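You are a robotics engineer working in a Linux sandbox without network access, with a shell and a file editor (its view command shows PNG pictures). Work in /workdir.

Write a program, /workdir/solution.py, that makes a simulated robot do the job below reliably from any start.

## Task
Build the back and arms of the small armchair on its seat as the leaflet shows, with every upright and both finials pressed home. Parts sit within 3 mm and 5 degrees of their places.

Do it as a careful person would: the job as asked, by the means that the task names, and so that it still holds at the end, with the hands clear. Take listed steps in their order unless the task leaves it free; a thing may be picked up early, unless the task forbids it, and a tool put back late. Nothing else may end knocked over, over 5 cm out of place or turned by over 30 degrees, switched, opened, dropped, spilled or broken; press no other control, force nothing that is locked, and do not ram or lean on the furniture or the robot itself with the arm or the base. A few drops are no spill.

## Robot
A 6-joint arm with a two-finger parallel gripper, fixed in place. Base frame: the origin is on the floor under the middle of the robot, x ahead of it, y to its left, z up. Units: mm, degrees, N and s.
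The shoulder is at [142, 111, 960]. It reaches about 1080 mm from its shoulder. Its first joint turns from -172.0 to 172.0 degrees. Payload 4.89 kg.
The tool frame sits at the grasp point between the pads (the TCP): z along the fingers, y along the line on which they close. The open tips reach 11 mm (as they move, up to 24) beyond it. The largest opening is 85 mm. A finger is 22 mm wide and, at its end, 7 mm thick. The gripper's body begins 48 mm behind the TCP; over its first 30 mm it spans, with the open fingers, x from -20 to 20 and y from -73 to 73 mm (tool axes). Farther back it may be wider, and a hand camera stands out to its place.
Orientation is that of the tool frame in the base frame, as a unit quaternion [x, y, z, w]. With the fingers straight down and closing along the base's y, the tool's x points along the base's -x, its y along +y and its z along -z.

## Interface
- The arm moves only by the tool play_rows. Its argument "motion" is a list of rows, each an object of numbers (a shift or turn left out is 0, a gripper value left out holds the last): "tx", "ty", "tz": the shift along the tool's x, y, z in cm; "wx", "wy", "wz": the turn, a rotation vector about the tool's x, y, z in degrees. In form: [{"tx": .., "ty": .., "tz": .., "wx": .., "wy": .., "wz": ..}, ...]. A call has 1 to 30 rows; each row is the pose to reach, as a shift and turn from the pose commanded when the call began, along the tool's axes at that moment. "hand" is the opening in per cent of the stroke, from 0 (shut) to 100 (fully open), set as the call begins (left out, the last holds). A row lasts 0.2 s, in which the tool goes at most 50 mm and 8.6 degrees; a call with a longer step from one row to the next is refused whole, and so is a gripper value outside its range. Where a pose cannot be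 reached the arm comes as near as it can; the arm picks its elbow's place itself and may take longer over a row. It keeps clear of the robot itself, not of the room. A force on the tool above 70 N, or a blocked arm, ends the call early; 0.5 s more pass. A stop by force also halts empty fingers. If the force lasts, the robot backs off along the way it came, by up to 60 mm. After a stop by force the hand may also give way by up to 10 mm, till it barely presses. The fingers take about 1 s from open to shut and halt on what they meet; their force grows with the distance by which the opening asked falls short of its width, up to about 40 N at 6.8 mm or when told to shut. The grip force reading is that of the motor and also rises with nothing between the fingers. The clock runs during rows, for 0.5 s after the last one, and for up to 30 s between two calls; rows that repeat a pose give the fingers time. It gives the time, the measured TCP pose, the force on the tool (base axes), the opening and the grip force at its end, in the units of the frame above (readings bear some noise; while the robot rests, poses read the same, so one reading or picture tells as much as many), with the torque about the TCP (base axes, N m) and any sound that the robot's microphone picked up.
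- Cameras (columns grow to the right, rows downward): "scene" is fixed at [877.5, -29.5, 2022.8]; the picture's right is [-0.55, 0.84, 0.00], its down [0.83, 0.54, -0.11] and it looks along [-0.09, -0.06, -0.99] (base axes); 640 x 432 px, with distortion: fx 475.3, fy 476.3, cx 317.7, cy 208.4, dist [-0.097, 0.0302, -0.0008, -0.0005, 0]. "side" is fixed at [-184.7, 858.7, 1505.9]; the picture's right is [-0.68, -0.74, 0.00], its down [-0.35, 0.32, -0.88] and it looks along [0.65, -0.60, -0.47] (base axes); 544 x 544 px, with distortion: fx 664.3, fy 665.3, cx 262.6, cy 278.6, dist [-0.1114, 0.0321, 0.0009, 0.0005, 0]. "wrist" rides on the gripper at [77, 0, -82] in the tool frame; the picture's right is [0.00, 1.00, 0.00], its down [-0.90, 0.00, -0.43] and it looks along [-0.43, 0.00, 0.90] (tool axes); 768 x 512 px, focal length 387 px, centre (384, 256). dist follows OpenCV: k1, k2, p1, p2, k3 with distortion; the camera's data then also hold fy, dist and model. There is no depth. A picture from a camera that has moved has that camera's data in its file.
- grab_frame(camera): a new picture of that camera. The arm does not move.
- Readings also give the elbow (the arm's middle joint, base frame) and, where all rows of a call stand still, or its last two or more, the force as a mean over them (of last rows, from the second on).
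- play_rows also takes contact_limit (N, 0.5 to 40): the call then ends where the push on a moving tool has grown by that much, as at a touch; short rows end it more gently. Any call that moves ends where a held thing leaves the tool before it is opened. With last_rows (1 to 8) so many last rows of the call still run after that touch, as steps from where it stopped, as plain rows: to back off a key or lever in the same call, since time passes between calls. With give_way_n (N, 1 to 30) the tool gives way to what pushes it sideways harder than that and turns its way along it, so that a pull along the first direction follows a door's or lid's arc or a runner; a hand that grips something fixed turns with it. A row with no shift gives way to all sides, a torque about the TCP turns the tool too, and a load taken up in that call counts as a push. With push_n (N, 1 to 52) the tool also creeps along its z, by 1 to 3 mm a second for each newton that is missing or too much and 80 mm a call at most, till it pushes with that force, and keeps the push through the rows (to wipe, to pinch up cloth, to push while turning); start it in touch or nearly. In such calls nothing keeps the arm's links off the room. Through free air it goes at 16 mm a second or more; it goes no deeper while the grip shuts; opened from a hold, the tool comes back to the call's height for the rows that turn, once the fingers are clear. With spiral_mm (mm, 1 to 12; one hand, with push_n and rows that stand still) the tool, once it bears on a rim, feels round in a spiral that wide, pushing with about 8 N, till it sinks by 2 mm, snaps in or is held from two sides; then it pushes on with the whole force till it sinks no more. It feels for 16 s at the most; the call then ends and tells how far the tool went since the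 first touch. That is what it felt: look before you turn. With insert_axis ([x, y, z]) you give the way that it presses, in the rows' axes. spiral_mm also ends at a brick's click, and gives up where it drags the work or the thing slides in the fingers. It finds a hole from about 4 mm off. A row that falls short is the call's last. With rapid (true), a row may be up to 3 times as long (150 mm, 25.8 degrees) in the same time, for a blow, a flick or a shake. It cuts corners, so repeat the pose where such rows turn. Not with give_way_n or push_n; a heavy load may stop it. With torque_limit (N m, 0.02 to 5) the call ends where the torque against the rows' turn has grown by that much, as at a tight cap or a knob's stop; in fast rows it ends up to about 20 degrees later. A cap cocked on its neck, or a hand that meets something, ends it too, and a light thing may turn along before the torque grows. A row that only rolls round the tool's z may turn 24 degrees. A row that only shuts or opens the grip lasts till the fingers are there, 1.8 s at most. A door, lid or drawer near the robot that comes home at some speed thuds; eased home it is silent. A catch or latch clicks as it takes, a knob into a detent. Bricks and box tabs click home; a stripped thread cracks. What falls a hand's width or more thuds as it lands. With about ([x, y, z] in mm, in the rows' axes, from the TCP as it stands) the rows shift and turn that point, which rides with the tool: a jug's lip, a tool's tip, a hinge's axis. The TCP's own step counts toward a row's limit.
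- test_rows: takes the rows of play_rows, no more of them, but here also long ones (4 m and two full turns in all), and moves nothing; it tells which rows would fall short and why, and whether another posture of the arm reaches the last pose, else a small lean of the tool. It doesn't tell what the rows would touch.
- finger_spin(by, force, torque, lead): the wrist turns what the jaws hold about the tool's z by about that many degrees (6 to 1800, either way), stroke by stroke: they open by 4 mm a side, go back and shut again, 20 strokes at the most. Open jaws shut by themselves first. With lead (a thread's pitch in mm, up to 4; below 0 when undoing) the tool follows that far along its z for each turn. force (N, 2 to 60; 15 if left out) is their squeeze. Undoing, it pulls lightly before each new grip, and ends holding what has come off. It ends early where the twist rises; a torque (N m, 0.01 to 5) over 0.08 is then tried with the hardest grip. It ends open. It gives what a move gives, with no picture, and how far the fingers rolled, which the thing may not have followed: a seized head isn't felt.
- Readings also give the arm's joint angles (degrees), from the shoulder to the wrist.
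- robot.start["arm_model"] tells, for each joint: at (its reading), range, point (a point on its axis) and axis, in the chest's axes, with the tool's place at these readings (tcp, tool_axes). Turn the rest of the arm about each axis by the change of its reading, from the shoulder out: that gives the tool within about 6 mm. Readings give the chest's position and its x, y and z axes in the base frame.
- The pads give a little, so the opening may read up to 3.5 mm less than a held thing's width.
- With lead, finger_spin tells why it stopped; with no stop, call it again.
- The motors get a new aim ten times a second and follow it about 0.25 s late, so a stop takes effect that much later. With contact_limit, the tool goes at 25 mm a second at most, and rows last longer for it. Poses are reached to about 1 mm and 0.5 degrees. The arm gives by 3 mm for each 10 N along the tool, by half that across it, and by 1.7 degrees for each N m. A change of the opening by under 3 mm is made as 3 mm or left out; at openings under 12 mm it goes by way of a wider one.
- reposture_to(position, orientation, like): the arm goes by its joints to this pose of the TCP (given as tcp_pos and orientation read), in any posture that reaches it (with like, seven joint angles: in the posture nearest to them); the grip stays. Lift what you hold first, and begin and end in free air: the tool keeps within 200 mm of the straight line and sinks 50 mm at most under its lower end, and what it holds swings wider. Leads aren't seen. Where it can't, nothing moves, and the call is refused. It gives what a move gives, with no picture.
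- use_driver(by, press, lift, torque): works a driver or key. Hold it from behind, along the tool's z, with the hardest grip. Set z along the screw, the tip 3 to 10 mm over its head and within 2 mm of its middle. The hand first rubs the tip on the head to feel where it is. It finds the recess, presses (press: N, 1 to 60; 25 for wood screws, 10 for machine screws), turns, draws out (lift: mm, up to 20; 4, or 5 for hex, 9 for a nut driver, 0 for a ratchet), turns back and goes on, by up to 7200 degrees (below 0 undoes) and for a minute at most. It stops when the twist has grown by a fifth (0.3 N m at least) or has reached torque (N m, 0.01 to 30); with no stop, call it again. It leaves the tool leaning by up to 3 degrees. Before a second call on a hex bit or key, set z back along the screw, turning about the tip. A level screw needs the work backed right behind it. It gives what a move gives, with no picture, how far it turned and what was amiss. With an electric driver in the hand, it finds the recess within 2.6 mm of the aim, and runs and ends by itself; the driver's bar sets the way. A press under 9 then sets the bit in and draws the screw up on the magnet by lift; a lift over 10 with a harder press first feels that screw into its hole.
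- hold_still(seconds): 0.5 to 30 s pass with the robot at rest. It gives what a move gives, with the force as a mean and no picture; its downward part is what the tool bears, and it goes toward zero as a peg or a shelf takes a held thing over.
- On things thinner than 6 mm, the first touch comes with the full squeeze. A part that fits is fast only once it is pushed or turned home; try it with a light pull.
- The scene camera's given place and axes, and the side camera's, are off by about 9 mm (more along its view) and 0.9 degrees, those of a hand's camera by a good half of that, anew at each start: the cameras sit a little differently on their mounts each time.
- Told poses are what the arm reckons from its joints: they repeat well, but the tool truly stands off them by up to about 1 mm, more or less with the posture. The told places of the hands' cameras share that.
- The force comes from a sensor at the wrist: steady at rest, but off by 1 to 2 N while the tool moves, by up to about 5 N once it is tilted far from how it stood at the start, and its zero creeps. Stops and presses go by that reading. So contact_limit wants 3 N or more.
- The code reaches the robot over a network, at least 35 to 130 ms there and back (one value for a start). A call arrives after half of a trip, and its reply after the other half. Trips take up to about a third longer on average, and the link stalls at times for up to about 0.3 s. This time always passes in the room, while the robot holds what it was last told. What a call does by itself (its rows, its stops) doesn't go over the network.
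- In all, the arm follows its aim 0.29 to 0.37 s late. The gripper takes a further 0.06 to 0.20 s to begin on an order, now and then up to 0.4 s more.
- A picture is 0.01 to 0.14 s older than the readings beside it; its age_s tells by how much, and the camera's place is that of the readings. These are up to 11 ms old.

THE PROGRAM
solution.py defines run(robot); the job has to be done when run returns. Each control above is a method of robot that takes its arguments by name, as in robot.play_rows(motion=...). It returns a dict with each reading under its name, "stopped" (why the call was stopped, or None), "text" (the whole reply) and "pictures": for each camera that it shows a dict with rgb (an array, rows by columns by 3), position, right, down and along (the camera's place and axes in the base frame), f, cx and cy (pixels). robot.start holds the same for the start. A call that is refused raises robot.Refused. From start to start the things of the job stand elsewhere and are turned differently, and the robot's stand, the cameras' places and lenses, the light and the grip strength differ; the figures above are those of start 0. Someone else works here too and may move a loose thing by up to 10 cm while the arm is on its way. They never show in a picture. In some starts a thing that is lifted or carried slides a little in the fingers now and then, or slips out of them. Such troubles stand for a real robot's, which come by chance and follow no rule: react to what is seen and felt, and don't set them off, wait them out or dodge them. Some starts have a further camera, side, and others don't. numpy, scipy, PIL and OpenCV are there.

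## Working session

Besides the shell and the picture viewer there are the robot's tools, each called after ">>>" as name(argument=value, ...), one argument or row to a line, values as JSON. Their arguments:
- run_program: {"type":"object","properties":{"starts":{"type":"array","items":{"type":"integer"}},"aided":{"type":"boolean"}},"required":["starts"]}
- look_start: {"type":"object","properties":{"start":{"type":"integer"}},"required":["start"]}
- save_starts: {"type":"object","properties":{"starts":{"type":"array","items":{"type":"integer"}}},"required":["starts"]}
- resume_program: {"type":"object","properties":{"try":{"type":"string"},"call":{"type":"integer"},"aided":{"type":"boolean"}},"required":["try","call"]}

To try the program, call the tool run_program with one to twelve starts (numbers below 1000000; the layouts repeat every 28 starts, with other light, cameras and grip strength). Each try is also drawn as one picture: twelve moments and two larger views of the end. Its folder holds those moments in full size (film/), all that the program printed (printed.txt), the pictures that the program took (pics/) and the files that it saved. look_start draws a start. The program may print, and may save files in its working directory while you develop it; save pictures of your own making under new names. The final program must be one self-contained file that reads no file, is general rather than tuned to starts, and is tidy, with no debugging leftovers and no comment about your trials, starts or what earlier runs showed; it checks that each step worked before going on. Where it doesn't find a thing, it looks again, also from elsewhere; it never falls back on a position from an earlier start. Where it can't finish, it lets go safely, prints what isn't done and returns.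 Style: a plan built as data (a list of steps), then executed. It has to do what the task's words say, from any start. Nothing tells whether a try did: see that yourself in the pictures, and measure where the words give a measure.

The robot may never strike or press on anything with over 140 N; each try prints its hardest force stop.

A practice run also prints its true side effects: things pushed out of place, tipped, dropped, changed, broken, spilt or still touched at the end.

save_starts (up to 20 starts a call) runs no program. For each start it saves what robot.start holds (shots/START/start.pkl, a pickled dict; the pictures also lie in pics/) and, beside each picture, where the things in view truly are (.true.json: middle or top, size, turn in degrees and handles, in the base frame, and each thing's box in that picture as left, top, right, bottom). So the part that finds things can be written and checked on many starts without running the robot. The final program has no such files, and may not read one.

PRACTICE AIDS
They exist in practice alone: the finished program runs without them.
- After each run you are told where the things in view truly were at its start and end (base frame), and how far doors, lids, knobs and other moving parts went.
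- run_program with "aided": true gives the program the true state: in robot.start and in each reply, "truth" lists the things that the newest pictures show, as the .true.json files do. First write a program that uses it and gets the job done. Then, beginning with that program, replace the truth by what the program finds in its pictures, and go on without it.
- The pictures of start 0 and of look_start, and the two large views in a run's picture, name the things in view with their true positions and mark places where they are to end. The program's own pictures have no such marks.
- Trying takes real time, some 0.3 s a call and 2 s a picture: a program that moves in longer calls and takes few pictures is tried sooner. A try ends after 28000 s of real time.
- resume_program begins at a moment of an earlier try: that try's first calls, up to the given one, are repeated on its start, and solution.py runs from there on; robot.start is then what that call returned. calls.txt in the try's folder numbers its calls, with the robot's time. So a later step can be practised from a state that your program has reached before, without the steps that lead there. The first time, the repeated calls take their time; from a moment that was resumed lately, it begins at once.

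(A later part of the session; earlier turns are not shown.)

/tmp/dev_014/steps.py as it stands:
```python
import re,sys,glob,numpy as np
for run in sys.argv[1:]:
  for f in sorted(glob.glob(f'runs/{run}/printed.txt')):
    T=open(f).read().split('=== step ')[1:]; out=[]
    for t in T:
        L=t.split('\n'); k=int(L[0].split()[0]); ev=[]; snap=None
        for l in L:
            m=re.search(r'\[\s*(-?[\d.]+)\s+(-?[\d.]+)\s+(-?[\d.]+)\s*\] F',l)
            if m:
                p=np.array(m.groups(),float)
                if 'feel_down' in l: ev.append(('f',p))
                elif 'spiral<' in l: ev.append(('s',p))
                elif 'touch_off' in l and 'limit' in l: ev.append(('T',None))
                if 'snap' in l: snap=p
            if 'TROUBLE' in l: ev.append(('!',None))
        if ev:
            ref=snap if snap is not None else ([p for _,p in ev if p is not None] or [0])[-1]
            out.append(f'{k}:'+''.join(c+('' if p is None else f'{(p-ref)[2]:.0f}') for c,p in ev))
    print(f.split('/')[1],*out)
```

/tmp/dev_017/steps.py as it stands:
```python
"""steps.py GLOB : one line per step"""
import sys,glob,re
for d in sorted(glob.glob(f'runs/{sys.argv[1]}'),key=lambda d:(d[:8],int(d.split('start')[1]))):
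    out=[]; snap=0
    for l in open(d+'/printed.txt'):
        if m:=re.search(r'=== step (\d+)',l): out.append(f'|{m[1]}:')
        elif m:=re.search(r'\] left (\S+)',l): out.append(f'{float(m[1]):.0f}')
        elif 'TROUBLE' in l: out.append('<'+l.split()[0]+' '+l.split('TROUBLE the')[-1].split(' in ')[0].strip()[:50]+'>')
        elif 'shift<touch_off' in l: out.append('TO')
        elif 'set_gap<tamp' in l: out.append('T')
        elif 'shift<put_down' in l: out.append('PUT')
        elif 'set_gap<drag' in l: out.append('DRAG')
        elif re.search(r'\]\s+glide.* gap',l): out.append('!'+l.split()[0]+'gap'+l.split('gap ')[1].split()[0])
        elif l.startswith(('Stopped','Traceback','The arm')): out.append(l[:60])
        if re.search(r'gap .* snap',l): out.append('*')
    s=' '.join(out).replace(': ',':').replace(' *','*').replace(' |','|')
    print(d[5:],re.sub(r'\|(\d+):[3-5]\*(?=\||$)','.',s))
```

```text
.                                                                                                                                                                                                                                                                                                                                                                                                                                                                                                                                                                                                                                                                                                                                                                                                                                                                                                                                                                                                                                                                                                                                                                                                                                                                                                                                                                                                                                                                                                                         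                                   
calls 973 real 1354 cpu 86

start 5115: the program ran to its end; ended at 1641 s after 938 calls; force stops 0; side effects: none; picture: runs/035_start5115/film.png
truly, at the start (base frame, mm): chair arm middle [816.0, -372.0, 749.0], turned -92.0 degrees; chair arm middle [930.0, -463.0, 749.0], turned -91.0 degrees; curved crest rail middle [808.0, 427.0, 761.0], turned -170.0 degrees; back post middle [884.0, 295.0, 883.0], turned -88.0 degrees; back post middle [886.0, 239.0, 883.0], turned -88.0 degrees; long spindle middle [828.0, 294.0, 863.0], turned -88.0 degrees; long spindle middle [830.0, 238.0, 863.0], turned -88.0 degrees; long spindle middle [772.0, 292.0, 863.0], turned -88.0 degrees; long spindle middle [774.0, 236.0, 863.0], turned -88.0 degrees; long spindle middle [717.0, 263.0, 863.0], turned -88.0 degrees; arm stump middle [800.0, -245.0, 814.0], turned -96.0 degrees; arm stump middle [795.0, -301.0, 814.0], turned -96.0 degrees; short spindle middle [745.0, -239.0, 814.0], turned -96.0 degrees; short spindle middle [739.0, -295.0, 814.0], turned -96.0 degrees; ball finial middle [689.0, -233.0, 791.0], turned -96.0 degrees; ball finial middle [683.0, -289.0, 791.0], turned -96.0 degrees
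truly, at the end (base frame, mm): chair arm middle [757.0, -120.0, 876.0], turned -90.0 degrees; chair arm middle [758.0, 120.0, 876.0], turned -90.0 degrees; curved crest rail middle [854.0, 0.0, 983.0], turned -90.0 degrees; back post middle [847.0, 119.0, 882.0], turned -138.0 degrees; back post middle [847.0, -120.0, 882.0], turned -113.0 degrees; long spindle middle [863.0, 76.0, 861.0], turned -173.0 degrees; long spindle middle [862.0, -77.0, 861.0], turned -106.0 degrees; long spindle middle [870.0, 37.0, 861.0], turned -111.0 degrees; long spindle middle [870.0, -39.0, 861.0], turned -49.0 degrees; long spindle middle [873.0, -1.0, 861.0], turned -110.0 degrees; arm stump middle [681.0, -120.0, 812.0], turned -88.0 degrees; arm stump middle [681.0, 120.0, 812.0], turned -93.0 degrees; short spindle middle [764.0, -120.0, 812.0], turned -86.0 degrees; short spindle middle [764.0, 120.0, 812.0], turned -64.0 degrees; ball finial middle [847.0, -120.0, 1020.0], turned -50.0 degrees; ball finial middle [848.0, 120.0, 1020.0], turned -65.0 degrees
                                                                                                                                                                                                                                                                                                                                                                                                                                                                                                                                                                                                                                                                                                                                                                                                                                                                                                                                                                                                          
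.                                                                                                                                                                                                                                                                                                                                                                                                                                                                                                                                                                                                                                                                                                                                                                                                                                                                                                                                                                                                                                                                                                                                                                                                                                                                                                                                                                                                                                                                                                                                                            
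calls 938 real 1401 cpu 48

start 5073: the program ran to its end; ended at 1628 s after 923 calls; force stops 0; side effects: none; picture: runs/035_start5073/film.png
truly, at the start (base frame, mm): chair arm middle [724.0, -345.0, 749.0], turned -92.0 degrees; chair arm middle [728.0, -467.0, 749.0], turned -95.0 degrees; curved crest rail middle [693.0, 484.0, 761.0], turned -169.0 degrees; back post middle [801.0, 364.0, 883.0], turned -95.0 degrees; back post middle [797.0, 308.0, 883.0], turned -95.0 degrees; long spindle middle [745.0, 368.0, 863.0], turned -95.0 degrees; long spindle middle [741.0, 313.0, 863.0], turned -95.0 degrees; long spindle middle [690.0, 373.0, 863.0], turned -95.0 degrees; long spindle middle [685.0, 317.0, 863.0], turned -95.0 degrees; long spindle middle [632.0, 350.0, 863.0], turned -95.0 degrees; arm stump middle [853.0, -197.0, 814.0], turned -90.0 degrees; arm stump middle [853.0, -253.0, 814.0], turned -90.0 degrees; short spindle middle [797.0, -196.0, 814.0], turned -90.0 degrees; short spindle middle [797.0, -252.0, 814.0], turned -90.0 degrees; ball finial middle [741.0, -196.0, 791.0], turned -90.0 degrees; ball finial middle [741.0, -252.0, 791.0], turned -90.0 degrees
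truly, at the end (base frame, mm): chair arm middle [708.0, -70.0, 876.0], turned -90.0 degrees; chair arm middle [708.0, 170.0, 876.0], turned -90.0 degrees; curved crest rail middle [805.0, 50.0, 983.0], turned -90.0 degrees; back post middle [798.0, 170.0, 882.0], turned -158.0 degrees; back post middle [797.0, -70.0, 882.0], turned -78.0 degrees; long spindle middle [813.0, 126.0, 861.0], turned -168.0 degrees; long spindle middle [813.0, -26.0, 862.0], turned -62.0 degrees; long spindle middle [821.0, 88.0, 861.0], turned -134.0 degrees; long spindle middle [821.0, 12.0, 861.0], turned -51.0 degrees; long spindle middle [823.0, 50.0, 861.0], turned -127.0 degrees; arm stump middle [631.0, -69.0, 812.0], turned -83.0 degrees; arm stump middle [632.0, 171.0, 812.0], turned -87.0 degrees; short spindle middle [714.0, -70.0, 812.0], turned -81.0 degrees; short spindle middle [715.0, 170.0, 812.0], turned -57.0 degrees; ball finial middle [797.0, -70.0, 1020.0], turned -85.0 degrees; ball finial middle [798.0, 170.0, 1020.0], turned -77.0 degrees
                                                                                                                                                                                                                                                                                                                                                                                                                                                                                                                                                                                                                                                                                                                                                                                                                                                                                                                                                                                                          
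.                                                                                                                                                                                                                                                                                                                                                                                                                                                                                                                                                                                                                                                                                                                                                                                                                                                                                                                                                                                                                                                                                                                                                                                                                                                                                                                                                                                                                                                                                                                                                            
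calls 923 real 1316 cpu 56

start 5050: the program ran to its end; ended at 1751 s after 970 calls; force stops 0; side effects: none; picture: runs/035_start5050/film.png
truly, at the start (base frame, mm): chair arm middle [743.0, -547.0, 749.0], turned -88.0 degrees; chair arm middle [651.0, -676.0, 749.0], turned -63.0 degrees; curved crest rail middle [800.0, 282.0, 761.0], turned -161.0 degrees; back post middle [842.0, 162.0, 883.0], turned -86.0 degrees; back post middle [846.0, 106.0, 883.0], turned -86.0 degrees; long spindle middle [786.0, 158.0, 863.0], turned -86.0 degrees; long spindle middle [790.0, 102.0, 863.0], turned -86.0 degrees; long spindle middle [730.0, 154.0, 863.0], turned -86.0 degrees; long spindle middle [734.0, 98.0, 863.0], turned -86.0 degrees; long spindle middle [676.0, 122.0, 863.0], turned -86.0 degrees; arm stump middle [758.0, -368.0, 814.0], turned -93.0 degrees; arm stump middle [755.0, -424.0, 814.0], turned -93.0 degrees; short spindle middle [702.0, -366.0, 814.0], turned -93.0 degrees; short spindle middle [699.0, -422.0, 814.0], turned -93.0 degrees; ball finial middle [646.0, -363.0, 791.0], turned -93.0 degrees; ball finial middle [643.0, -419.0, 791.0], turned -93.0 degrees
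truly, at the end (base frame, mm): chair arm middle [709.0, -270.0, 877.0], turned -90.0 degrees; chair arm middle [708.0, -30.0, 876.0], turned -90.0 degrees; curved crest rail middle [805.0, -149.0, 983.0], turned -90.0 degrees; back post middle [797.0, -29.0, 882.0], turned -135.0 degrees; back post middle [798.0, -269.0, 882.0], turned -113.0 degrees; long spindle middle [812.0, -73.0, 861.0], turned -165.0 degrees; long spindle middle [813.0, -225.0, 861.0], turned -96.0 degrees; long spindle middle [820.0, -111.0, 861.0], turned -158.0 degrees; long spindle middle [821.0, -187.0, 861.0], turned -94.0 degrees; long spindle middle [823.0, -149.0, 861.0], turned -108.0 degrees; arm stump middle [632.0, -270.0, 812.0], turned -101.0 degrees; arm stump middle [631.0, -30.0, 812.0], turned -104.0 degrees; short spindle middle [715.0, -270.0, 813.0], turned -85.0 degrees; short spindle middle [714.0, -30.0, 812.0], turned -61.0 degrees; ball finial middle [797.0, -29.0, 1020.0], turned -128.0 degrees; ball finial middle [798.0, -269.0, 1020.0], turned -52.0 degrees
                                                                                                                                                                                                                                                                                                                                                                                                                                                                                                                                                                                                                                                                                                                                                                                                                                                                                                                                                                                                          
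.                                                                                                                                                                                                                                                                                                                                                                                                                                                                                                                                                                                                                                                                                                                                                                                                                                                                                                                                                                                                                                                                                                                                                                                                                                                                                                                                                                                                                                                                                                                                                            
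calls 970 real 1370 cpu 62

start 5111: the program ran to its end; ended at 1636 s after 959 calls; force stops 0; side effects: none; picture: runs/035_start5111/film.png
truly, at the start (base frame, mm): chair arm middle [832.0, -348.0, 749.0], turned -84.0 degrees; chair arm middle [762.0, -456.0, 749.0], turned -103.0 degrees; curved crest rail middle [790.0, 433.0, 761.0], turned 4.0 degrees; back post middle [947.0, 283.0, 883.0], turned -86.0 degrees; back post middle [951.0, 227.0, 883.0], turned -86.0 degrees; long spindle middle [891.0, 279.0, 863.0], turned -86.0 degrees; long spindle middle [895.0, 223.0, 863.0], turned -86.0 degrees; long spindle middle [835.0, 275.0, 863.0], turned -86.0 degrees; long spindle middle [839.0, 219.0, 863.0], turned -86.0 degrees; long spindle middle [781.0, 243.0, 863.0], turned -86.0 degrees; arm stump middle [786.0, -218.0, 814.0], turned -92.0 degrees; arm stump middle [784.0, -274.0, 814.0], turned -92.0 degrees; short spindle middle [730.0, -216.0, 814.0], turned -92.0 degrees; short spindle middle [728.0, -272.0, 814.0], turned -92.0 degrees; ball finial middle [674.0, -214.0, 791.0], turned -92.0 degrees; ball finial middle [672.0, -270.0, 791.0], turned -92.0 degrees
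truly, at the end (base frame, mm): chair arm middle [759.0, 120.0, 876.0], turned -90.0 degrees; chair arm middle [760.0, -120.0, 876.0], turned -90.0 degrees; curved crest rail middle [856.0, 0.0, 983.0], turned -90.0 degrees; back post middle [848.0, 121.0, 882.0], turned -134.0 degrees; back post middle [849.0, -120.0, 882.0], turned -113.0 degrees; long spindle middle [864.0, 77.0, 861.0], turned -169.0 degrees; long spindle middle [865.0, -75.0, 861.0], turned -101.0 degrees; long spindle middle [872.0, 39.0, 861.0], turned -163.0 degrees; long spindle middle [872.0, -37.0, 861.0], turned -99.0 degrees; long spindle middle [874.0, 1.0, 861.0], turned -104.0 degrees; arm stump middle [683.0, -120.0, 812.0], turned -86.0 degrees; arm stump middle [682.0, 120.0, 812.0], turned -95.0 degrees; short spindle middle [766.0, -120.0, 812.0], turned -84.0 degrees; short spindle middle [765.0, 120.0, 812.0], turned -60.0 degrees; ball finial middle [848.0, -120.0, 1019.0], turned -71.0 degrees; ball finial middle [848.0, 121.0, 1020.0], turned -43.0 degrees
                                                                                                                                                                                                                                                                                                                                                                                                                                                                                                                                                                                                                                                                                                                                                                                                                                                                                                                                                                                                          
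.                                                                                                                                                                                                                                                                                                                                                                                                                                                                                                                                                                                                                                                                                                                                                                                                                                                                                                                                                                                                                                                                                                                                                                                                                                                                                                                                                                                                                                                                                                                                                            
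calls 959 real 1457 cpu 61

start 5035: the program ran to its end; ended at 1586 s after 868 calls; force stops 0; side effects: none; picture: runs/035_start5035/film.png
truly, at the start (base frame, mm): chair arm middle [771.0, -449.0, 749.0], turned -86.0 degrees; chair arm middle [691.0, -575.0, 749.0], turned 111.0 degrees; curved crest rail middle [809.0, 389.0, 761.0], turned -14.0 degrees; back post middle [728.0, 232.0, 883.0], turned -91.0 degrees; back post middle [727.0, 176.0, 883.0], turned -91.0 degrees; long spindle middle [672.0, 234.0, 863.0], turned -91.0 degrees; long spindle middle [671.0, 178.0, 863.0], turned -91.0 degrees; long spindle middle [616.0, 235.0, 863.0], turned -91.0 degrees; long spindle middle [615.0, 179.0, 863.0], turned -91.0 degrees; long spindle middle [559.0, 208.0, 863.0], turned -91.0 degrees; arm stump middle [785.0, -277.0, 814.0], turned -89.0 degrees; arm stump middle [786.0, -333.0, 814.0], turned -89.0 degrees; short spindle middle [729.0, -278.0, 814.0], turned -89.0 degrees; short spindle middle [730.0, -334.0, 814.0], turned -89.0 degrees; ball finial middle [673.0, -280.0, 791.0], turned -89.0 degrees; ball finial middle [674.0, -335.0, 791.0], turned -89.0 degrees
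truly, at the end (base frame, mm): chair arm middle [659.0, -170.0, 876.0], turned -90.0 degrees; chair arm middle [659.0, 70.0, 876.0], turned -90.0 degrees; curved crest rail middle [755.0, -51.0, 983.0], turned -90.0 degrees; back post middle [748.0, 69.0, 882.0], turned -149.0 degrees; back post middle [747.0, -171.0, 882.0], turned -115.0 degrees; long spindle middle [764.0, 25.0, 862.0], turned -109.0 degrees; long spindle middle [763.0, -127.0, 861.0], turned -57.0 degrees; long spindle middle [771.0, -13.0, 861.0], turned -120.0 degrees; long spindle middle [771.0, -89.0, 861.0], turned -46.0 degrees; long spindle middle [774.0, -51.0, 861.0], turned -104.0 degrees; arm stump middle [582.0, -170.0, 812.0], turned -102.0 degrees; arm stump middle [582.0, 70.0, 812.0], turned -117.0 degrees; short spindle middle [665.0, -170.0, 812.0], turned -82.0 degrees; short spindle middle [665.0, 70.0, 812.0], turned -56.0 degrees; ball finial middle [747.0, -171.0, 1020.0], turned -97.0 degrees; ball finial middle [748.0, 69.0, 1020.0], turned -45.0 degrees
                                                                                                                                                                                                                                                                                                                                                                                                                                                                                                                                                                                                                                                                                                                                                                                                                                                                                                                                                                                                          
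.                                                                                                                                                                                                                                                                                                                                                                                                                                                                                                                                                                                                                                                                                                                                                                                                                                                                                                                                                                                                                                                                                                                                                                                                                                                                                                                                                                                                                                                                                                                                                            
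calls 868 real 1306 cpu 71

start 5084: the program ran to its end; ended at 1901 s after 1023 calls; force stops 0; side effects: none; picture: runs/035_start5084/film.png
truly, at the start (base frame, mm): chair arm middle [866.0, -533.0, 749.0], turned -88.0 degrees; chair arm middle [747.0, -677.0, 749.0], turned -39.0 degrees; curved crest rail middle [814.0, 292.0, 761.0], turned -176.0 degrees; back post middle [899.0, 128.0, 883.0], turned -94.0 degrees; back post middle [895.0, 72.0, 883.0], turned -94.0 degrees; long spindle middle [843.0, 132.0, 863.0], turned -94.0 degrees; long spindle middle [839.0, 77.0, 863.0], turned -94.0 degrees; long spindle middle [787.0, 137.0, 863.0], turned -94.0 degrees; long spindle middle [783.0, 81.0, 863.0], turned -94.0 degrees; long spindle middle [729.0, 113.0, 863.0], turned -94.0 degrees; arm stump middle [813.0, -352.0, 814.0], turned -70.0 degrees; arm stump middle [832.0, -405.0, 814.0], turned -70.0 degrees; short spindle middle [760.0, -372.0, 814.0], turned -70.0 degrees; short spindle middle [780.0, -424.0, 814.0], turned -70.0 degrees; ball finial middle [708.0, -392.0, 791.0], turned -70.0 degrees; ball finial middle [727.0, -444.0, 791.0], turned -70.0 degrees
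truly, at the end (base frame, mm): chair arm middle [809.0, -30.0, 876.0], turned -90.0 degrees; chair arm middle [808.0, -270.0, 876.0], turned -90.0 degrees; curved crest rail middle [905.0, -150.0, 983.0], turned -90.0 degrees; back post middle [898.0, -30.0, 882.0], turned -130.0 degrees; back post middle [898.0, -270.0, 882.0], turned -112.0 degrees; long spindle middle [914.0, -74.0, 861.0], turned -109.0 degrees; long spindle middle [913.0, -226.0, 861.0], turned -100.0 degrees; long spindle middle [921.0, -112.0, 861.0], turned -113.0 degrees; long spindle middle [921.0, -188.0, 861.0], turned -94.0 degrees; long spindle middle [924.0, -150.0, 861.0], turned -115.0 degrees; arm stump middle [732.0, -270.0, 812.0], turned -75.0 degrees; arm stump middle [732.0, -30.0, 812.0], turned -45.0 degrees; short spindle middle [815.0, -270.0, 813.0], turned -62.0 degrees; short spindle middle [815.0, -30.0, 812.0], turned -42.0 degrees; ball finial middle [898.0, -270.0, 1020.0], turned -58.0 degrees; ball finial middle [898.0, -30.0, 1020.0], turned -25.0 degrees
                                                                                                                                                                                                                                                                                                                                                                                                                                                                                                                                                                                                                                                                                                                                                                                                                                                                                                                                                                                                         
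.                                                                                                                                                                                                                                                                                                                                                                                                                                                                                                                                                                                                                                                                                                                                                                                                                                                                                                                                                                                                                                                                                                                                                                                                                                                                                                                                                                                                                                                                                                                                                            
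calls 1023 real 1583 cpu 89

start 5046: the program ran to its end; ended at 1792 s after 957 calls; force stops 0; side effects: none; picture: runs/035_start5046/film.png
truly, at the start (base frame, mm): chair arm middle [777.0, -490.0, 749.0], turned -96.0 degrees; chair arm middle [841.0, -641.0, 749.0], turned 42.0 degrees; curved crest rail middle [705.0, 303.0, 761.0], turned -6.0 degrees; back post middle [858.0, 185.0, 883.0], turned -86.0 degrees; back post middle [862.0, 129.0, 883.0], turned -86.0 degrees; long spindle middle [803.0, 181.0, 863.0], turned -86.0 degrees; long spindle middle [807.0, 125.0, 863.0], turned -86.0 degrees; long spindle middle [747.0, 177.0, 863.0], turned -86.0 degrees; long spindle middle [751.0, 121.0, 863.0], turned -86.0 degrees; long spindle middle [693.0, 145.0, 863.0], turned -86.0 degrees; arm stump middle [789.0, -330.0, 814.0], turned -84.0 degrees; arm stump middle [795.0, -385.0, 814.0], turned -84.0 degrees; short spindle middle [733.0, -336.0, 814.0], turned -84.0 degrees; short spindle middle [739.0, -392.0, 814.0], turned -84.0 degrees; ball finial middle [678.0, -342.0, 791.0], turned -84.0 degrees; ball finial middle [684.0, -398.0, 791.0], turned -84.0 degrees
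truly, at the end (base frame, mm): chair arm middle [708.0, 20.0, 876.0], turned -90.0 degrees; chair arm middle [708.0, -220.0, 876.0], turned -90.0 degrees; curved crest rail middle [804.0, -101.0, 983.0], turned -90.0 degrees; back post middle [798.0, 19.0, 882.0], turned -128.0 degrees; back post middle [797.0, -221.0, 882.0], turned -116.0 degrees; long spindle middle [813.0, -25.0, 861.0], turned -167.0 degrees; long spindle middle [812.0, -177.0, 861.0], turned -55.0 degrees; long spindle middle [821.0, -63.0, 861.0], turned -161.0 degrees; long spindle middle [820.0, -139.0, 861.0], turned -41.0 degrees; long spindle middle [823.0, -101.0, 861.0], turned -108.0 degrees; arm stump middle [631.0, -220.0, 812.0], turned -73.0 degrees; arm stump middle [632.0, 20.0, 812.0], turned -104.0 degrees; short spindle middle [714.0, -220.0, 812.0], turned -75.0 degrees; short spindle middle [715.0, 20.0, 812.0], turned -52.0 degrees; ball finial middle [797.0, -221.0, 1020.0], turned -91.0 degrees; ball finial middle [798.0, 19.0, 1020.0], turned 12.0 degrees
                                                                                                                                                                                                                                                                                                                                                                                                                                                                                                                                                                                                                                                                                                                                                                                                                                                                                                                                                                                                          
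.                                                                                                                                                                                                                                                                                                                                                                                                                                                                                                                                                                                                                                                                                                                                                                                                                                                                                                                                                                                                                                                                                                                                                                                                                                                                                                                                                                                                                                                                                                                                                            
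calls 957 real 1507 cpu 94
```

```bash
cd /workdir; python dev/steps.py '035_*'; grep -n "TROUBLE\|=== step 15\|Stopped" runs/035_start5106/printed.txt | cut -c1-200
```

```text
035_start61 ..|2:13 13 13 3*........|11:9*.|13:(1.,1. s0.78) ok....
035_start72 .|1:PUT PUT|2:slid(-0,-4°) TO 13 5 T*|3:TO 7 T*.|5:TO 4*.......|13:DRAG DRAG DRAG ok|14:slid(10,-6°) L150 ok|15:L47 L11 L15 L7 L5|16:(1.7,1.1 s0.65) 12 (0.7,0.6 s0.65) 12 12 11 -0*.
035_start5035 ....|4:14 13 11*.............
035_start5046 .|1:PUT PUT.|3:TO 6*..............
035_start5050 ...........|11:14 13 14 6*.|13:L142 L97 L52 L11 L1|14:slid(-8,3°) ok|15:<[819] hand was stopped> ok..
035_start5073 ....|4:13 13*....|9:TO 5*....|14:slid(-6,2°) ok...
035_start5084 .|1:PUT PUT...|5:TO 10*.......|13:(1.5,0.1 s0.83) DRAG DRAG PUT PUT ok..|16:(-0.8,1.4 s0.70) -0*.
035_start5091 ................|16:-2*.
035_start5106 ...|3:HOP[132] slid(-31,-8°) <[135] long spindle doesn't stay> PUT PUT PUT 10*.|5:14 13 5*..|8:HOP[513] slid(-50,4°) TO 4*......|15:<[891] hand was stopped> <[908] crest rail isn't where it was seen> <[924] crest rail isn't where it was seen> <[940] crest rail isn't where it was seen> <[956] crest rail isn't where it was seen> <[972] crest rail isn't where it was seen> Stopped, as the crest rail isn't where it was seen. Not done
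035_start5111 .........|9:slid(0,-4°) TO 6*......|16:-2 T.
035_start5115 ................|16:-2*|17:-0 T*
035_start5117 .|1:PUT PUT.|3:TO 6*......|10:TO 11*..|13:slid(-5,1°) ok|14:slid(4,-1°) ok|15:PUT PUT ok.|17:-2 T*
49:[135] TROUBLE the long spindle doesn't stay in the fingers in carry<enter<press_in<carry_out
324:[875] === step 15 put on crest rail t=1472
333:[891] TROUBLE the hand was stopped in row 7: the held thing left the tool; the commanded pose is now the measured one in glide<travel<slip_over<thread
340:[908] TROUBLE the crest rail isn't where it was seen in locate<outer<fetch<thread
347:[924] TROUBLE the crest rail isn't where it was seen in locate<outer<fetch<thread
354:[940] TROUBLE the crest rail isn't where it was seen in locate<outer<fetch<thread
361:[956] TROUBLE the crest rail isn't where it was seen in locate<outer<fetch<thread
368:[972] TROUBLE the crest rail isn't where it was seen in locate<outer<fetch<thread
370:Stopped, as the crest rail isn't where it was seen. Not done: put on crest rail, press on finial, press on finial.
```

View /workdir/runs/035_start5106/film.png

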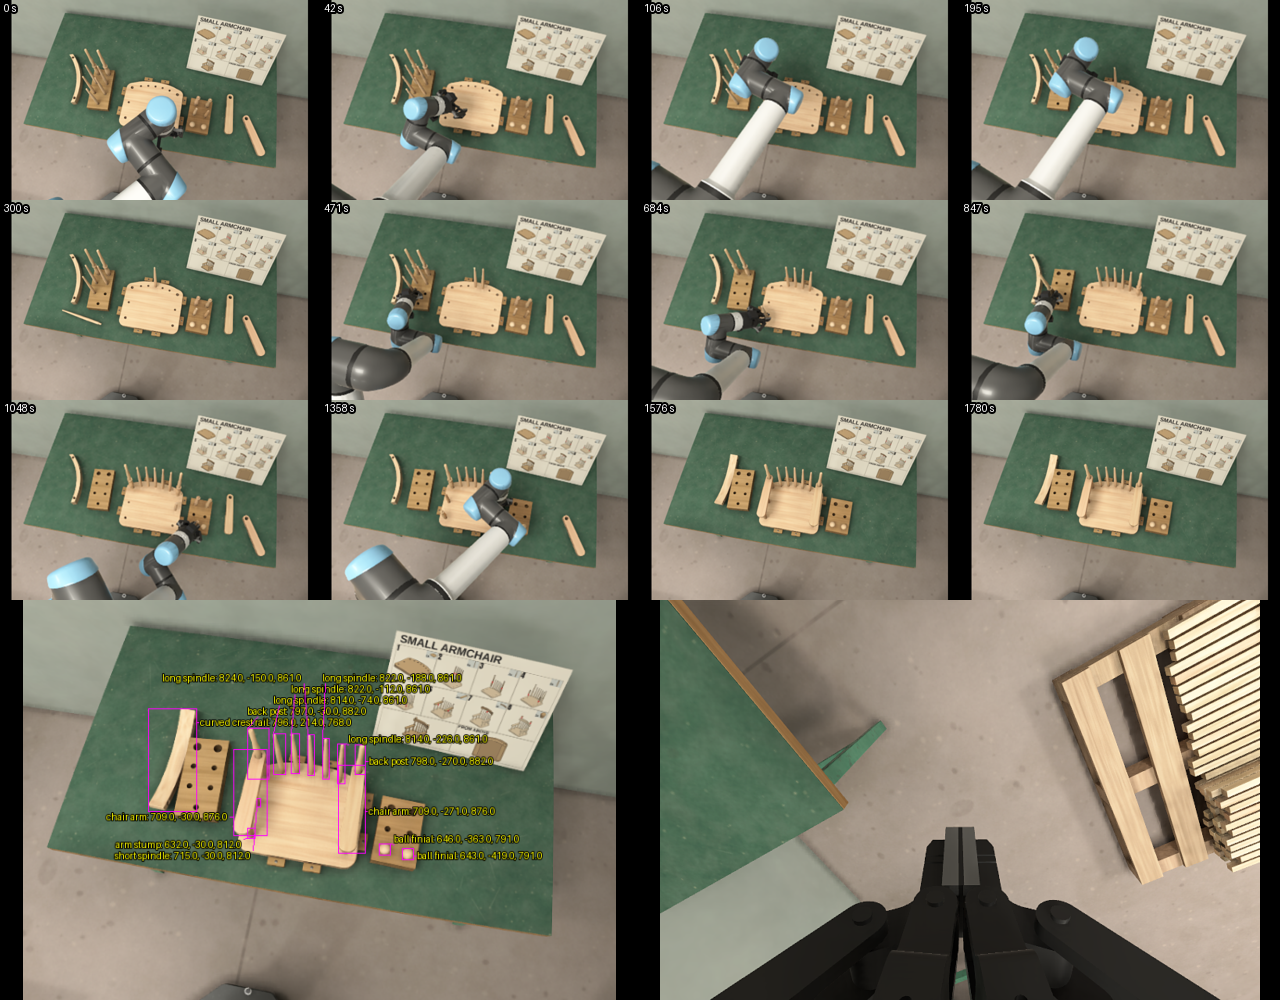

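```bash
cd /workdir; sed -n 324,346p runs/035_start5106/printed.txt | cut -c1-220; echo; grep -n "=== step 15" -A28 runs/035_start5050/printed.txt | cut -c1-220; grep -l "left the tool" runs/0[23]*/printed.txt; grep -h "left the tool" runs/0[23]*/printed.txt | grep -v TROUBLE | cut -c1-150
```

```text
[875] === step 15 put on crest rail t=1472
[877] fit#79 post_top back post moved [-1.7  0.4  0.   0.   0.   0. ] share 1.00 yaw 0.0 true-fit [ 0.9 -0.9 -0.2] yaw -114.0 tilt 0
[879] fit#80 post_top back post moved [-1.8 -0.   0.   0.   0.   0. ] share 1.00 yaw 0.0 true-fit [ 1.2 -0.4 -0.2] yaw -163.0 tilt 0
[881] fit#81 locate 1.00 0.10 crest rail moved [ 1.2 10.8  0.7  0.   0.  -0.6] share 1.00 yaw -70.6 true-fit [-1.  -0.2 -0.7] yaw -161.0 tilt 0
[882]    set_gap<take<fetch {'hand': 37.6} [731.5 356.7 991.9] F [ 1.2 -0.7  0.3] M0.19 gap 32.0 0.1   
[884] fit#82 confirm crest rail moved [-0.6 -0.9  0.   0.   0.  -0. ] share 0.96 yaw -70.6 true-fit [ 0.1 -0.5 -0.7] yaw -161.0 tilt 0
[887]    set_gap<take<fetch {'hand': 0.0} [806.1 265.4 776.5] F [ 0.1 -0.4  0.3] M0.11 gap 21.2 27.7   
[888]    shift<lift<take {'contact_limit': 6} [806.2 265.2 821. ] F [-0.  -0.2 -2. ] M0.05 gap 20.7 27.7   
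[891]    glide<travel<slip_over  [754.4 205.1 871.5] F [ 0.2 -0.6 -0.7] M0.07 gap 0.0 21.5 stopped in row 7: the held thing left the tool; the commanded pose is now the measured one  
[891] TROUBLE the hand was stopped in row 7: the held thing left the tool; the commanded pose is now the measured one in glide<travel<slip_over<thread
[892]    set_gap<free_hand<carry_out {'hand': 0.0} [754.5 205.2 872. ] F [ 0.3 -0.2 -0.1] M0.08 gap 0.0 22.5   
[895] find tall rack [752. 132. 740.   6.  -0.   0.] 0.88 
[895] find short rack [ 695.8 -392.1  740.    -2.    -0.     0. ] 0.96 
[895] find crest rail [795.8 228.  740.  -90.   -0.    0. ] 0.51 true-fit [ 0.2 -6.   7. ] yaw 178.0 tilt 90
[898] fit#83 post_top back post moved [-1.6  0.5  0.   0.   0.   0. ] share 0.96 yaw 0.0 true-fit [ 0.8 -1.  -0.2] yaw -114.0 tilt 0
[900] fit#84 post_top back post moved [-1.8 -0.1  0.   0.   0.   0. ] share 1.00 yaw 0.0 true-fit [ 1.1 -0.4 -0.2] yaw -163.0 tilt 0
[908] TROUBLE the crest rail isn't where it was seen in locate<outer<fetch<thread
[908] fit#85 locate 0.27 0.12 crest rail moved [-7.2 -4.4  0.7  0.   0.   0.9] share 0.27 yaw -89.1 true-fit [  4.4 -13.2   6.3] yaw 178.0 tilt 90
[911] find tall rack [752. 132. 740.   6.  -0.   0.] 0.88 
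[911] find short rack [ 695.8 -392.1  740.    -2.    -0.     0. ] 0.96 
[911] find crest rail [795.8 228.  740.  -90.   -0.    0. ] 0.51 true-fit [ 0.2 -6.   7. ] yaw 178.0 tilt 90
[914] fit#86 post_top back post moved [-1.5  0.4  0.   0.   0.   0. ] share 1.00 yaw 0.0 true-fit [ 0.6 -0.9 -0.2] yaw -114.0 tilt 0
[916] fit#87 post_top back post moved [-1.7 -0.1  0.   0.   0.   0. ] share 1.00 yaw 0.0 true-fit [ 1.  -0.3 -0.2] yaw -163.0 tilt 0

290:[808] === step 15 put on crest rail t=1387
291-[810] fit#70 post_top back post moved [2.1 1.5 0.  0.  0.  0. ] share 1.00 yaw 0.0 true-fit [ 0.  -0.9  0.2] yaw -113.0 tilt 0
292-[812] fit#71 post_top back post moved [-0.9  0.3  0.   0.   0.   0. ] share 1.00 yaw 0.0 true-fit [0.2 0.3 0.2] yaw -135.0 tilt 0
293-[814] fit#72 locate 1.00 0.09 crest rail moved [-0.2 -0.1  0.   0.   0.   0. ] share 1.00 yaw -71.1 true-fit [-0.3  0.4 -0.3] yaw -161.0 tilt 0
294-[815]    set_gap<take<fetch {'hand': 37.6} [743.6 358.7 993.5] F [-0.6 -0.6  0.6] M0.13 gap 32.0 0.0   
295-[817] fit#73 confirm crest rail moved [-0.  0.  0.  0.  0. -0.] share 0.96 yaw -71.1 true-fit [-0.4  0.4 -0.3] yaw -161.0 tilt 0
296-[819]    glide<settle<take {'contact_limit': 8} [806.3 264.8 805.4] F [ 1.1 -1.9  1.2] M0.24 gap 31.6 0.1 stopped in row 9: touch  
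297-[819] TROUBLE the hand was stopped in row 9: the force on the tool changed by as much as was asked; the commanded pose now lies on the row's line, as far along as the tool got in glide<settle<take<fetch
298-[820]    set_gap<free_hand<carry_out {'hand': 48.9} [806.3 264.8 805.5] F [ 0.6 -1.5  0.1] M0.22 gap 41.7 0.1   
299-[824] find tall rack [764. 136. 740.   4.  -0.   0.] 0.93 
300-[824] find short rack [ 704.2 -391.9  740.   178.    -0.     0. ] 0.98 
301-[824] find crest rail [844.1 315.3 740.  -72.   -0.    0. ] 0.76 true-fit [-1.6 -3.8  0. ] yaw -162.0 tilt 0
302-[827] fit#74 post_top back post moved [1.7 1.4 0.  0.  0.  0. ] share 1.00 yaw 0.0 true-fit [ 0.4 -0.8  0.2] yaw -113.0 tilt 0
303-[829] fit#75 post_top back post moved [-1.2  0.2  0.   0.   0.   0. ] share 1.00 yaw 0.0 true-fit [0.5 0.3 0.2] yaw -135.0 tilt 0
304-[831] fit#76 locate 1.00 0.13 crest rail moved [ 3.3 -2.6  0.3  0.   0.  -0.1] share 1.00 yaw -72.1 true-fit [-0.1  0.2 -0.3] yaw -162.0 tilt 0
305-[832]    set_gap<take<fetch {'hand': 37.6} [787.9 382.7 990.7] F [-0.8 -0.2  0.6] M0.14 gap 31.6 0.1   
306-[834] fit#77 confirm crest rail moved [ 0.2 -0.1  0.   0.   0.  -0. ] share 1.00 yaw -72.1 true-fit [-0.1  0.4 -0.3] yaw -162.0 tilt 0
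307-[839]    set_gap<take<fetch {'hand': 0.0} [851.5 286.2 775.5] F [-0.2 -1.3  1. ] M0.26 gap 20.7 38.6   
308-[840]    shift<lift<take {'contact_limit': 6} [851.4 286.2 820.7] F [ 0.3 -1.8 -1.5] M0.21 gap 20.7 38.7   
309-[846] fit#78 see_in_hand 1.00 crest rail moved [ 0.4 -0.  -0.  -0.4 -0.  -0.1] share 1.00 yaw -0.5 true-fit [-0.3  0.1 -0.6] yaw -90.0 tilt 0
310-[848]    shift<slip_over<thread {'contact_limit': 5} [ 824.5 -149.9 1052.8] F [ 0.3 -1.2 -1.1] M0.17 gap 20.7 38.3   
311-[850]    shift<slip_over<thread {'contact_limit': 5} [ 824.5 -150.6 1036.8] F [ 0.3 -1.3 -1.7] M0.19 gap 20.7 39.2   
312-[851] fit#79 see_in_hand 0.95 crest rail moved [-0.  -0.1 -0.  -0.1 -0.1 -0.1] share 0.95 yaw 0.4 true-fit [-0.9  0.8 -0.6] yaw -89.0 tilt 3
313-[853] level 44.3
314-[857]    shift<lower<thread {'contact_limit': 5} [ 824.5 -150.3 1003. ] F [ 0.3 -1.4 -1.7] M0.19 gap 20.7 38.3   
315-[858]    shift<lower<thread {'contact_limit': 5} [ 824.4 -150.4  998. ] F [ 0.4 -1.1  0.9] M0.07 gap 20.7 38.8   
316-[859] fit#80 see_in_hand 0.97 crest rail moved [ 0.2  0.  -0.   0.1 -0.  -0.1] share 0.97 yaw -0.1 true-fit [-0.8  1.   0.1] yaw -90.0 tilt 0
317-[862] level 0.7
318-[863]    set_gap<let_go<thread {'hand': 37.6} [ 824.2 -150.8  998.6] F [ 0.5 -0.9 -0.4] M0.09 gap 31.6 0.0   
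runs/023_start33/printed.txt
runs/023_start37/printed.txt
runs/028_start77/printed.txt
runs/035_start5106/printed.txt
[82]    glide<travel<put_down  [573.2 -73.4 876.9] F [0.4 0.1 1.1] M0.07 gap 0.0 33.3 stopped in row 15: the held thing left the tool; the commanded p
[392]    glide<travel<slip_over  [ 708.5 -494.   831.2] F [ 0.4  0.3 -0.8] M0.09 gap 5.5 1.0 stopped in row 4: the held thing left the tool; the comma
[755]    glide<travel<slip_over  [ 747.8 -458.1  855.2] F [-0.6 -1.1 -2. ] M0.30 gap 24.1 1.6 stopped in row 4: the held thing left the tool; the comm
[891]    glide<travel<slip_over  [754.4 205.1 871.5] F [ 0.2 -0.6 -0.7] M0.07 gap 0.0 21.5 stopped in row 7: the held thing left the tool; the command
```

```bash
cd /workdir; ls runs/035_start5106/pics | tail -24 | grep png; sed -n 885,893p runs/035_start5106/calls.txt | cut -c1-200
```

```text
970_wrist.png
973_scene.png
976_wrist.png
978_wrist.png
980_wrist.png
983_wrist.png
986_wrist.png
989_scene.png
992_wrist.png
994_wrist.png
996_wrist.png
999_wrist.png
885 1494.9 s play_rows
886 1499.2 s play_rows
887 1501.7 s play_rows
888 1506.2 s play_rows
889 1507.8 s play_rows
890 1509.2 s play_rows
891 1511.1 s play_rows
892 1513.2 s play_rows
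893 1518.1 s play_rows
```

```bash
cd /workdir; cat dev/log.sh; dev/log.sh 035_start5111 16 17 170; echo; dev/log.sh 035_start5115 17 18 170; dev/log.sh 035_start72 2 3 170
```

```text
#!/bin/bash
# log.sh RUN FROMCALL TOCALL
awk -v a=$2 -v b=$3 'match($0,/^\[[0-9]+\]/){n=substr($0,2,RLENGTH-2)+0; if(n>=a&&n<=b) print}' /workdir/runs/$1/printed.txt | sed -E "s/contact_limit/lim/; s/stopped in row/row/; s/see_in_hand [0-9. ]*/inhand /; s/  +/ /g; s/\[ /[/g; s/ \]/]/g; s/<(press_in|thread|carry_out)//; s/[{}']//g" | cut -c1-${4:-170}
[16] calibrated [-2.31, -3.47, -1.95, -0.46, 0.1, -0.13] [848.2, 0.1, 740.34, 0.13, -0.0, 0.0] 0.09
[16] calibrated [-2.29, -3.46, -1.96, -0.46, 0.1, -0.14] [848.2, 0.13, 740.36, 0.15, -0.0, 0.0] 0.08
[16] === step 1 lay the boards ready t=45

[17] calibrated [-3.72, 3.15, 2.73, 0.31, 0.27, 0.38] [847.56, -0.18, 740.34, 0.15, -0.0, 0.0] 0.11
[17] calibrated [-3.72, 3.17, 2.73, 0.32, 0.28, 0.37] [847.56, -0.17, 740.35, 0.16, -0.0, 0.0] 0.12
[17] === step 1 lay the boards ready t=48
```

```bash
cd /workdir; cat > dev/st.sh <<'E'
#!/bin/bash
# st.sh RUN STEP [width]
awk -v a=$2 '/=== step/{on=($4==a)} on' /workdir/runs/$1/printed.txt | sed -E "s/contact_limit/lim/; s/stopped in row/row/; s/see_in_hand [0-9. ]*/inhand /; s/  +/ /g; s/\[ /[/g; s/ \]/]/g; s/<(press_in|thread|carry_out)//; s/[{}']//g" | cut -c1-${3:-150}
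E
chmod +x dev/st.sh; dev/st.sh 035_start5111 16 | tail -n +7; echo; dev/st.sh 035_start5115 17 | tail -n +7;  dev/st.sh 035_start72 2 | tail -n +5
```

```text
[854] fit#79 inhand ball finial moved [0.6 0.1 -0.9 0. 0. -0.] share 0.91 yaw 0.8 true-fit [-1.1 -0.3 1.5] yaw -92.0 tilt 0
[875] fit#80 inhand ball finial moved [0. 0. 0. 0. 0. -0.] share 0.90 yaw 26.4 true-fit [-1.2 -0.4 0.9] yaw -67.0 tilt 0
[875] fit#81 post_top back post moved [-1.1 -1. 0. 0. 0. 0.] share 0.91 yaw 0.0 true-fit [1.6 0.9 0.1] yaw -113.0 tilt 0
[875] joint [-1.1 -1.]
[879] shift<feel_down<_feel2 lim: 5 [841.8 -123.1 1039.8] F [1.1 1.6 0.6] M0.14 gap 26.9 33.6 
[880] shift<feel_down<_feel2 lim: 5 [841.6 -123.2 1032.9] F [0.6 1.3 0.4] M0.11 gap 26.9 34.1 row 9: touch 
[880] left -2.1
[881] shift<press [841.5 -123.2 1032.8] F [0.8 1.2 5.] M0.09 gap 26.9 34.2 
[882] shift<press [841.4 -123.2 1032.7] F [0.8 1.4 8.5] M0.07 gap 26.9 33.9 
[883] shift<press [841.4 -123.4 1032.6] F [0.7 1.6 13.3] M0.04 gap 26.9 33.9 
[884] shift<press [841.4 -123.5 1032.6] F [0.8 1.8 16.8] M0.05 gap 26.9 33.6 
[885] shift<press [841.4 -123.7 1032.2] F [1. 1.6 19.6] M0.01 gap 26.9 33.8 
[886] shift<press [841.4 -123.9 1029.3] F [1.3 1.1 19.6] M0.02 gap 26.9 33.7 
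[887] shift<press [841.2 -124.1 1028.7] F [1.5 1.2 23.5] M0.11 gap 26.5 33.7 
[888] shift<press [841.1 -124. 1028.3] F [1.1 0.3 27.1] M0.07 gap 26.5 33.3 
[889] shift<press [841.1 -123.8 1028.] F [1. 0.4 30.4] M0.03 gap 26.5 33.7 
[890] shift<relax<press [842.1 -124.1 1028.4] F [0.4 1. 10.2] M0.09 gap 26.5 33.5 
[891] shift<relax<press [842.1 -123.9 1028.6] F [0.8 1.1 2.] M0.12 gap 26.5 34.3 
[892] set_gap<let_go hand: 45.9 [842. -123. 1027.5] F [0.7 1.1 -0.2] M0.13 gap 39.4 0.1 
[894] set_gap<tamp hand: 0.0 [807.2 -139.9 1091.7] F [0.7 0.9 -0.8] M0.12 gap 0.0 27.7 
[896] shift<tamp lim: 5 [849.3 -116. 1064.8] F [-0.5 1.2 0.] M0.16 gap 0.0 27.3 
[897] shift<tamp lim: 5 [849.3 -116.1 1058.5] F [-0.3 0.9 0.2] M0.12 gap 0.0 27.4 row 8: touch 
[898] shift<press<tamp [849.4 -116.1 1058.4] F [-0.4 1.3 5.2] M0.14 gap 0.0 23.9 
[899] shift<press<tamp [849.5 -116.2 1058.4] F [-0.5 1.3 8.7] M0.18 gap 0.0 23.9 
[900] shift<press<tamp [849.6 -116.2 1058.3] F [-0.4 1.3 12.2] M0.13 gap 0.0 23.5 
[901] shift<press<tamp [848.9 -116.3 1058.2] F [-0.1 1.2 17.9] M0.10 gap 0.0 23.8 
[902] shift<press<tamp [849. -116.3 1058.2] F [-0.1 1.3 21.5] M0.16 gap 0.0 24.0 
[903] shift<press<tamp [848.9 -116.4 1058.1] F [-0.2 1.4 27.1] M0.18 gap 0.0 24.1 
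[904] shift<press<tamp [849. -116.4 1058.1] F [-0.2 1.5 30.7] M0.17 gap 0.0 23.8 
[905] shift<press<tamp [849.1 -116.5 1058.] F [-0.1 1.7 36.1] M0.15 gap 0.0 24.0 
[906] shift<press<tamp [849.3 -116.6 1058.] F [-0.1 1.7 39.6] M0.12 gap 0.0 23.5 
[907] shift<press<tamp [848.8 -116.5 1058.] F [0.4 2. 44.5] M0.19 gap 0.0 23.7 
[908] shift<relax<press [849.6 -116.7 1058.3] F [-0. 1.4 12.6] M0.17 gap 0.0 23.9 
[909] shift<relax<press [849.8 -116.7 1058.4] F [-0.1 1.3 4.] M0.11 gap 0.0 23.9 
[910] shift<relax<press [849.8 -116.6 1058.4] F [-0.1 1.2 2.5] M0.14 gap 0.0 24.3 
[911] shift<tamp [849.8 -116.6 1102.7] F [-0.6 1. -0.3] M0.12 gap 0.0 26.7 

[884] fit#83 inhand ball finial moved [0.5 -0.5 -0.9 0. 0. 0.] share 0.88 yaw -25.0 true-fit [-0.3 0.3 1.2] yaw -97.0 tilt 0
[907] fit#84 inhand ball finial moved [0. -0.2 -0. 0. 0. -0.] share 0.94 yaw 8.7 true-fit [-0.6 -0. 0.5] yaw -63.0 tilt 0
[907] fit#85 post_top back post moved [-2.1 -1.4 0. 0. 0. 0.] share 1.00 yaw 0.0 true-fit [1.9 0.6 0.2] yaw -138.0 tilt 0
[907] joint [-2.1 -1.4]
[909] shift<feel_down<_feel2 lim: 5 [838.5 118. 1040.4] F [-0.7 0. 0.9] M0.04 gap 26.4 27.8 
[910] shift<feel_down<_feel2 lim: 5 [838.1 118. 1034.2] F [-0.5 0.1 2.] M0.08 gap 26.4 28.2 row 8: touch 
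[910] left -0.5
[911] shift<press [838. 118. 1034.1] F [-0.6 0. 6.5] M0.06 gap 26.4 28.3 
[912] shift<press [837.9 118. 1034.] F [-0.4 0.1 10.1] M0.08 gap 26.4 28.1 
[913] shift<press [837.7 118. 1033.8] F [0.1 0.1 15.1] M0.14 gap 26.4 27.5 
[914] shift<press [837.1 117.8 1032.4] F [-0.2 0.2 15.2] M0.08 gap 26.4 28.0 
[915] shift<press [837.5 117.6 1031.7] F [-0.3 -0.2 19.2] M0.07 gap 26.1 27.7 
[916] shift<press [837.7 117.6 1029.9] F [-0.4 0. 18.7] M0.21 gap 26.1 28.0 
[917] shift<press [837.6 117.5 1029.6] F [-0.7 0.1 22.2] M0.26 gap 26.1 28.2 
[918] shift<press [837.5 117.5 1029.5] F [-0.7 0.2 25.4] M0.25 gap 26.1 27.3 
[919] shift<press [837.3 117.4 1029.4] F [-0.7 0.5 30.4] M0.27 gap 26.1 27.8 
[920] shift<press [837.1 117.4 1029.3] F [-0.8 0.5 33.9] M0.29 gap 26.1 28.1 
[921] shift<relax<press [837.6 117.4 1029.6] F [0.5 0.2 14.1] M0.09 gap 26.1 28.1 
[922] shift<relax<press [838.2 117.9 1029.6] F [-0.5 -0.3 5.3] M0.09 gap 26.1 27.5 
[923] shift<relax<press [838.1 117.8 1029.7] F [-0.7 -0.4 1.4] M0.08 gap 26.1 28.0 
[924] set_gap<let_go hand: 45.9 [838.2 117.8 1029.7] F [-0.9 -0.3 0.5] M0.10 gap 39.6 0.1 
[926] set_gap<tamp hand: 0.0 [801.1 112.8 1094.5] F [-0.4 0.3 0.2] M0.04 gap 0.0 22.2 
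[928] shift<tamp lim: 5 [847. 122.8 1064.6] F [-0. -0.1 0.7] M0.01 gap 0.0 22.5 
[929] shift<tamp lim: 5 [847.3 122.7 1058.6] F [-0.4 -0.6 1.5] M0.08 gap 0.0 22.6 row 8: touch 
[930] shift<press<tamp [846.6 122.8 1058.3] F [-0.3 0. 6.2] M0.09 gap 0.0 18.5 
[931] shift<press<tamp [846.8 122.6 1058.3] F [-0.4 0.1 9.9] M0.08 gap 0.0 17.7 
[932] shift<press<tamp [846.9 122.5 1058.2] F [-0.3 0. 13.5] M0.04 gap 0.0 18.2 
[933] shift<press<tamp [847.6 122.4 1058.4] F [2.3 0.9 19.] M0.12 gap 0.0 17.9 snap 
[934] shift<relax<press [847.9 122.6 1058.7] F [1.7 0.4 5.3] M0.18 gap 0.0 17.9 
[935] shift<relax<press [847.9 122.6 1058.7] F [-0.7 -0.5 1.5] M0.11 gap 0.0 22.6 
[936] shift<tamp [847.8 122.8 1102.9] F [-0.8 0.7 -0.3] M0.19 gap 0.0 22.6 
. 
. 
calls 938 real 1401 cpu 48
[73] set_gap<take<fetch hand: 0.0 [721.6 112.9 816.9] F [1.1 -1.6 0.1] M0.14 gap 13.9 27.9 
[74] shift<lift<take lim: 6 [721.6 112.7 862.3] F [0.8 -0.5 -0.4] M0.11 gap 13.9 27.9 
[75] fit#8 inhand long spindle moved [1.3 1.4 -0.5 0.2 -4.2 0.] share 0.91 yaw 9.7 true-fit [7.2 0.2 -0.5] yaw -94.0 tilt 0
[110] fit#9 inhand long spindle moved [-1. -0.2 0.1 -0.1 1. 0.] share 0.95 yaw -9.8 true-fit [6.5 -2.6 -0.6] yaw -114.0 tilt 4
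[114] shift<touch_off<enter lim: 4 [901.8 -146.4 831.6] F [0.6 -0.4 1.5] M0.14 gap 13.9 28.3 row 17: touch 
[115] shift<enter [901.5 -146. 861.1] F [0.7 -0.1 0.9] M0.18 gap 13.9 27.9 
[119] fit#10 inhand long spindle moved [-0.7 -0.1 0.1 -0.1 1. 0.] share 0.98 yaw -9.8 true-fit [5.3 -1.8 -1.7] yaw -114.0 tilt 4
[119] joint [0.1 -0.]
[123] shift<feel_down<_feel2 lim: 5 [919.4 -149.1 828.5] F [0.9 0. 1.1] M0.23 gap 13.9 27.7 row 14: touch 
[123] left 13.0
[124] shift<feel_down<_feel2 lim: 9 [919.1 -149.1 826.3] F [0.2 -0.1 4.3] M0.16 gap 13.9 28.3 
[125] shift<feel_down<_feel2 lim: 9 [919.5 -148.9 820.8] F [0. -0.8 1.8] M0.19 gap 13.9 27.9 row 8: touch 
[125] left 5.3
[126] shift<press [919.3 -148.9 820.8] F [0.4 -0.3 5.5] M0.15 gap 13.9 27.6 
[127] shift<press [919.2 -148.9 820.8] F [-0.5 0. 10.3] M0.21 gap 13.9 27.6 
[128] shift<press [919.3 -148.9 820.7] F [-2.8 0.3 13.7] M0.33 gap 13.9 27.7 
[129] shift<press [919.1 -149. 820.2] F [-3. 0.5 16.3] M0.30 gap 13.9 28.5 
[130] shift<press [919.2 -149. 819.2] F [-1.9 0.6 19.1] M0.15 gap 13.9 27.5 
[131] shift<press [919.6 -149.2 817.8] F [-1.1 0.5 20.4] M0.14 gap 13.9 28.0 
[132] shift<press [919.9 -149.1 815.2] F [-0.7 0.4 20.9] M0.16 gap 13.9 27.8 
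[133] shift<press [919.8 -149.2 812.] F [-0.2 0.5 20.8] M0.12 gap 13.9 27.8 
[134] shift<relax<press [919.9 -149.2 812.] F [2. -0.3 7.2] M0.12 gap 13.9 27.7 
[135] shift<relax<press [920.1 -149.3 812.] F [1.5 -0.4 4.] M0.07 gap 13.9 27.3 
[136] set_gap<let_go hand: 31.8 [920.3 -149.1 811.2] F [0.9 -0.4 1.7] M0.25 gap 26.9 0.1 
[138] set_gap<tamp hand: 0.0 [869.9 -140.5 865.6] F [0.8 -0.3 0.9] M0.17 gap 0.0 22.3 
[144] shift<tamp lim: 5 [920.9 -144.3 1005.4] F [-0.7 0.3 0.6] M0.09 gap 0.0 22.6 
[145] shift<tamp lim: 5 [920.7 -144.7 1004.4] F [-0.2 0.1 1.1] M0.04 gap 0.0 22.4 row 4: touch 
[146] shift<press<tamp [920.6 -144.7 1004.3] F [-0.5 0.5 5.8] M0.11 gap 0.0 22.4 
[147] shift<press<tamp [920.4 -144.8 1004.3] F [-0.5 0.4 9.2] M0.08 gap 0.0 22.8 
[148] shift<press<tamp [920.4 -145. 1004.1] F [-0.5 0.4 12.4] M0.12 gap 0.0 22.5 
[149] shift<press<tamp [920.5 -144.5 1000.2] F [-0.7 0.4 11.2] M0.10 gap 0.0 22.4 snap 
[150] shift<relax<press [920.3 -144.5 1000.4] F [-0.6 0.3 4.8] M0.08 gap 0.0 22.6 
[151] shift<relax<press [920.2 -144.6 1000.4] F [-0.7 0.3 1.4] M0.05 gap 0.0 22.8 
[152] shift<tamp [920.5 -144.5 1045.2] F [-0.5 0.3 0.1] M0.09 gap 0.0 23.0 
```

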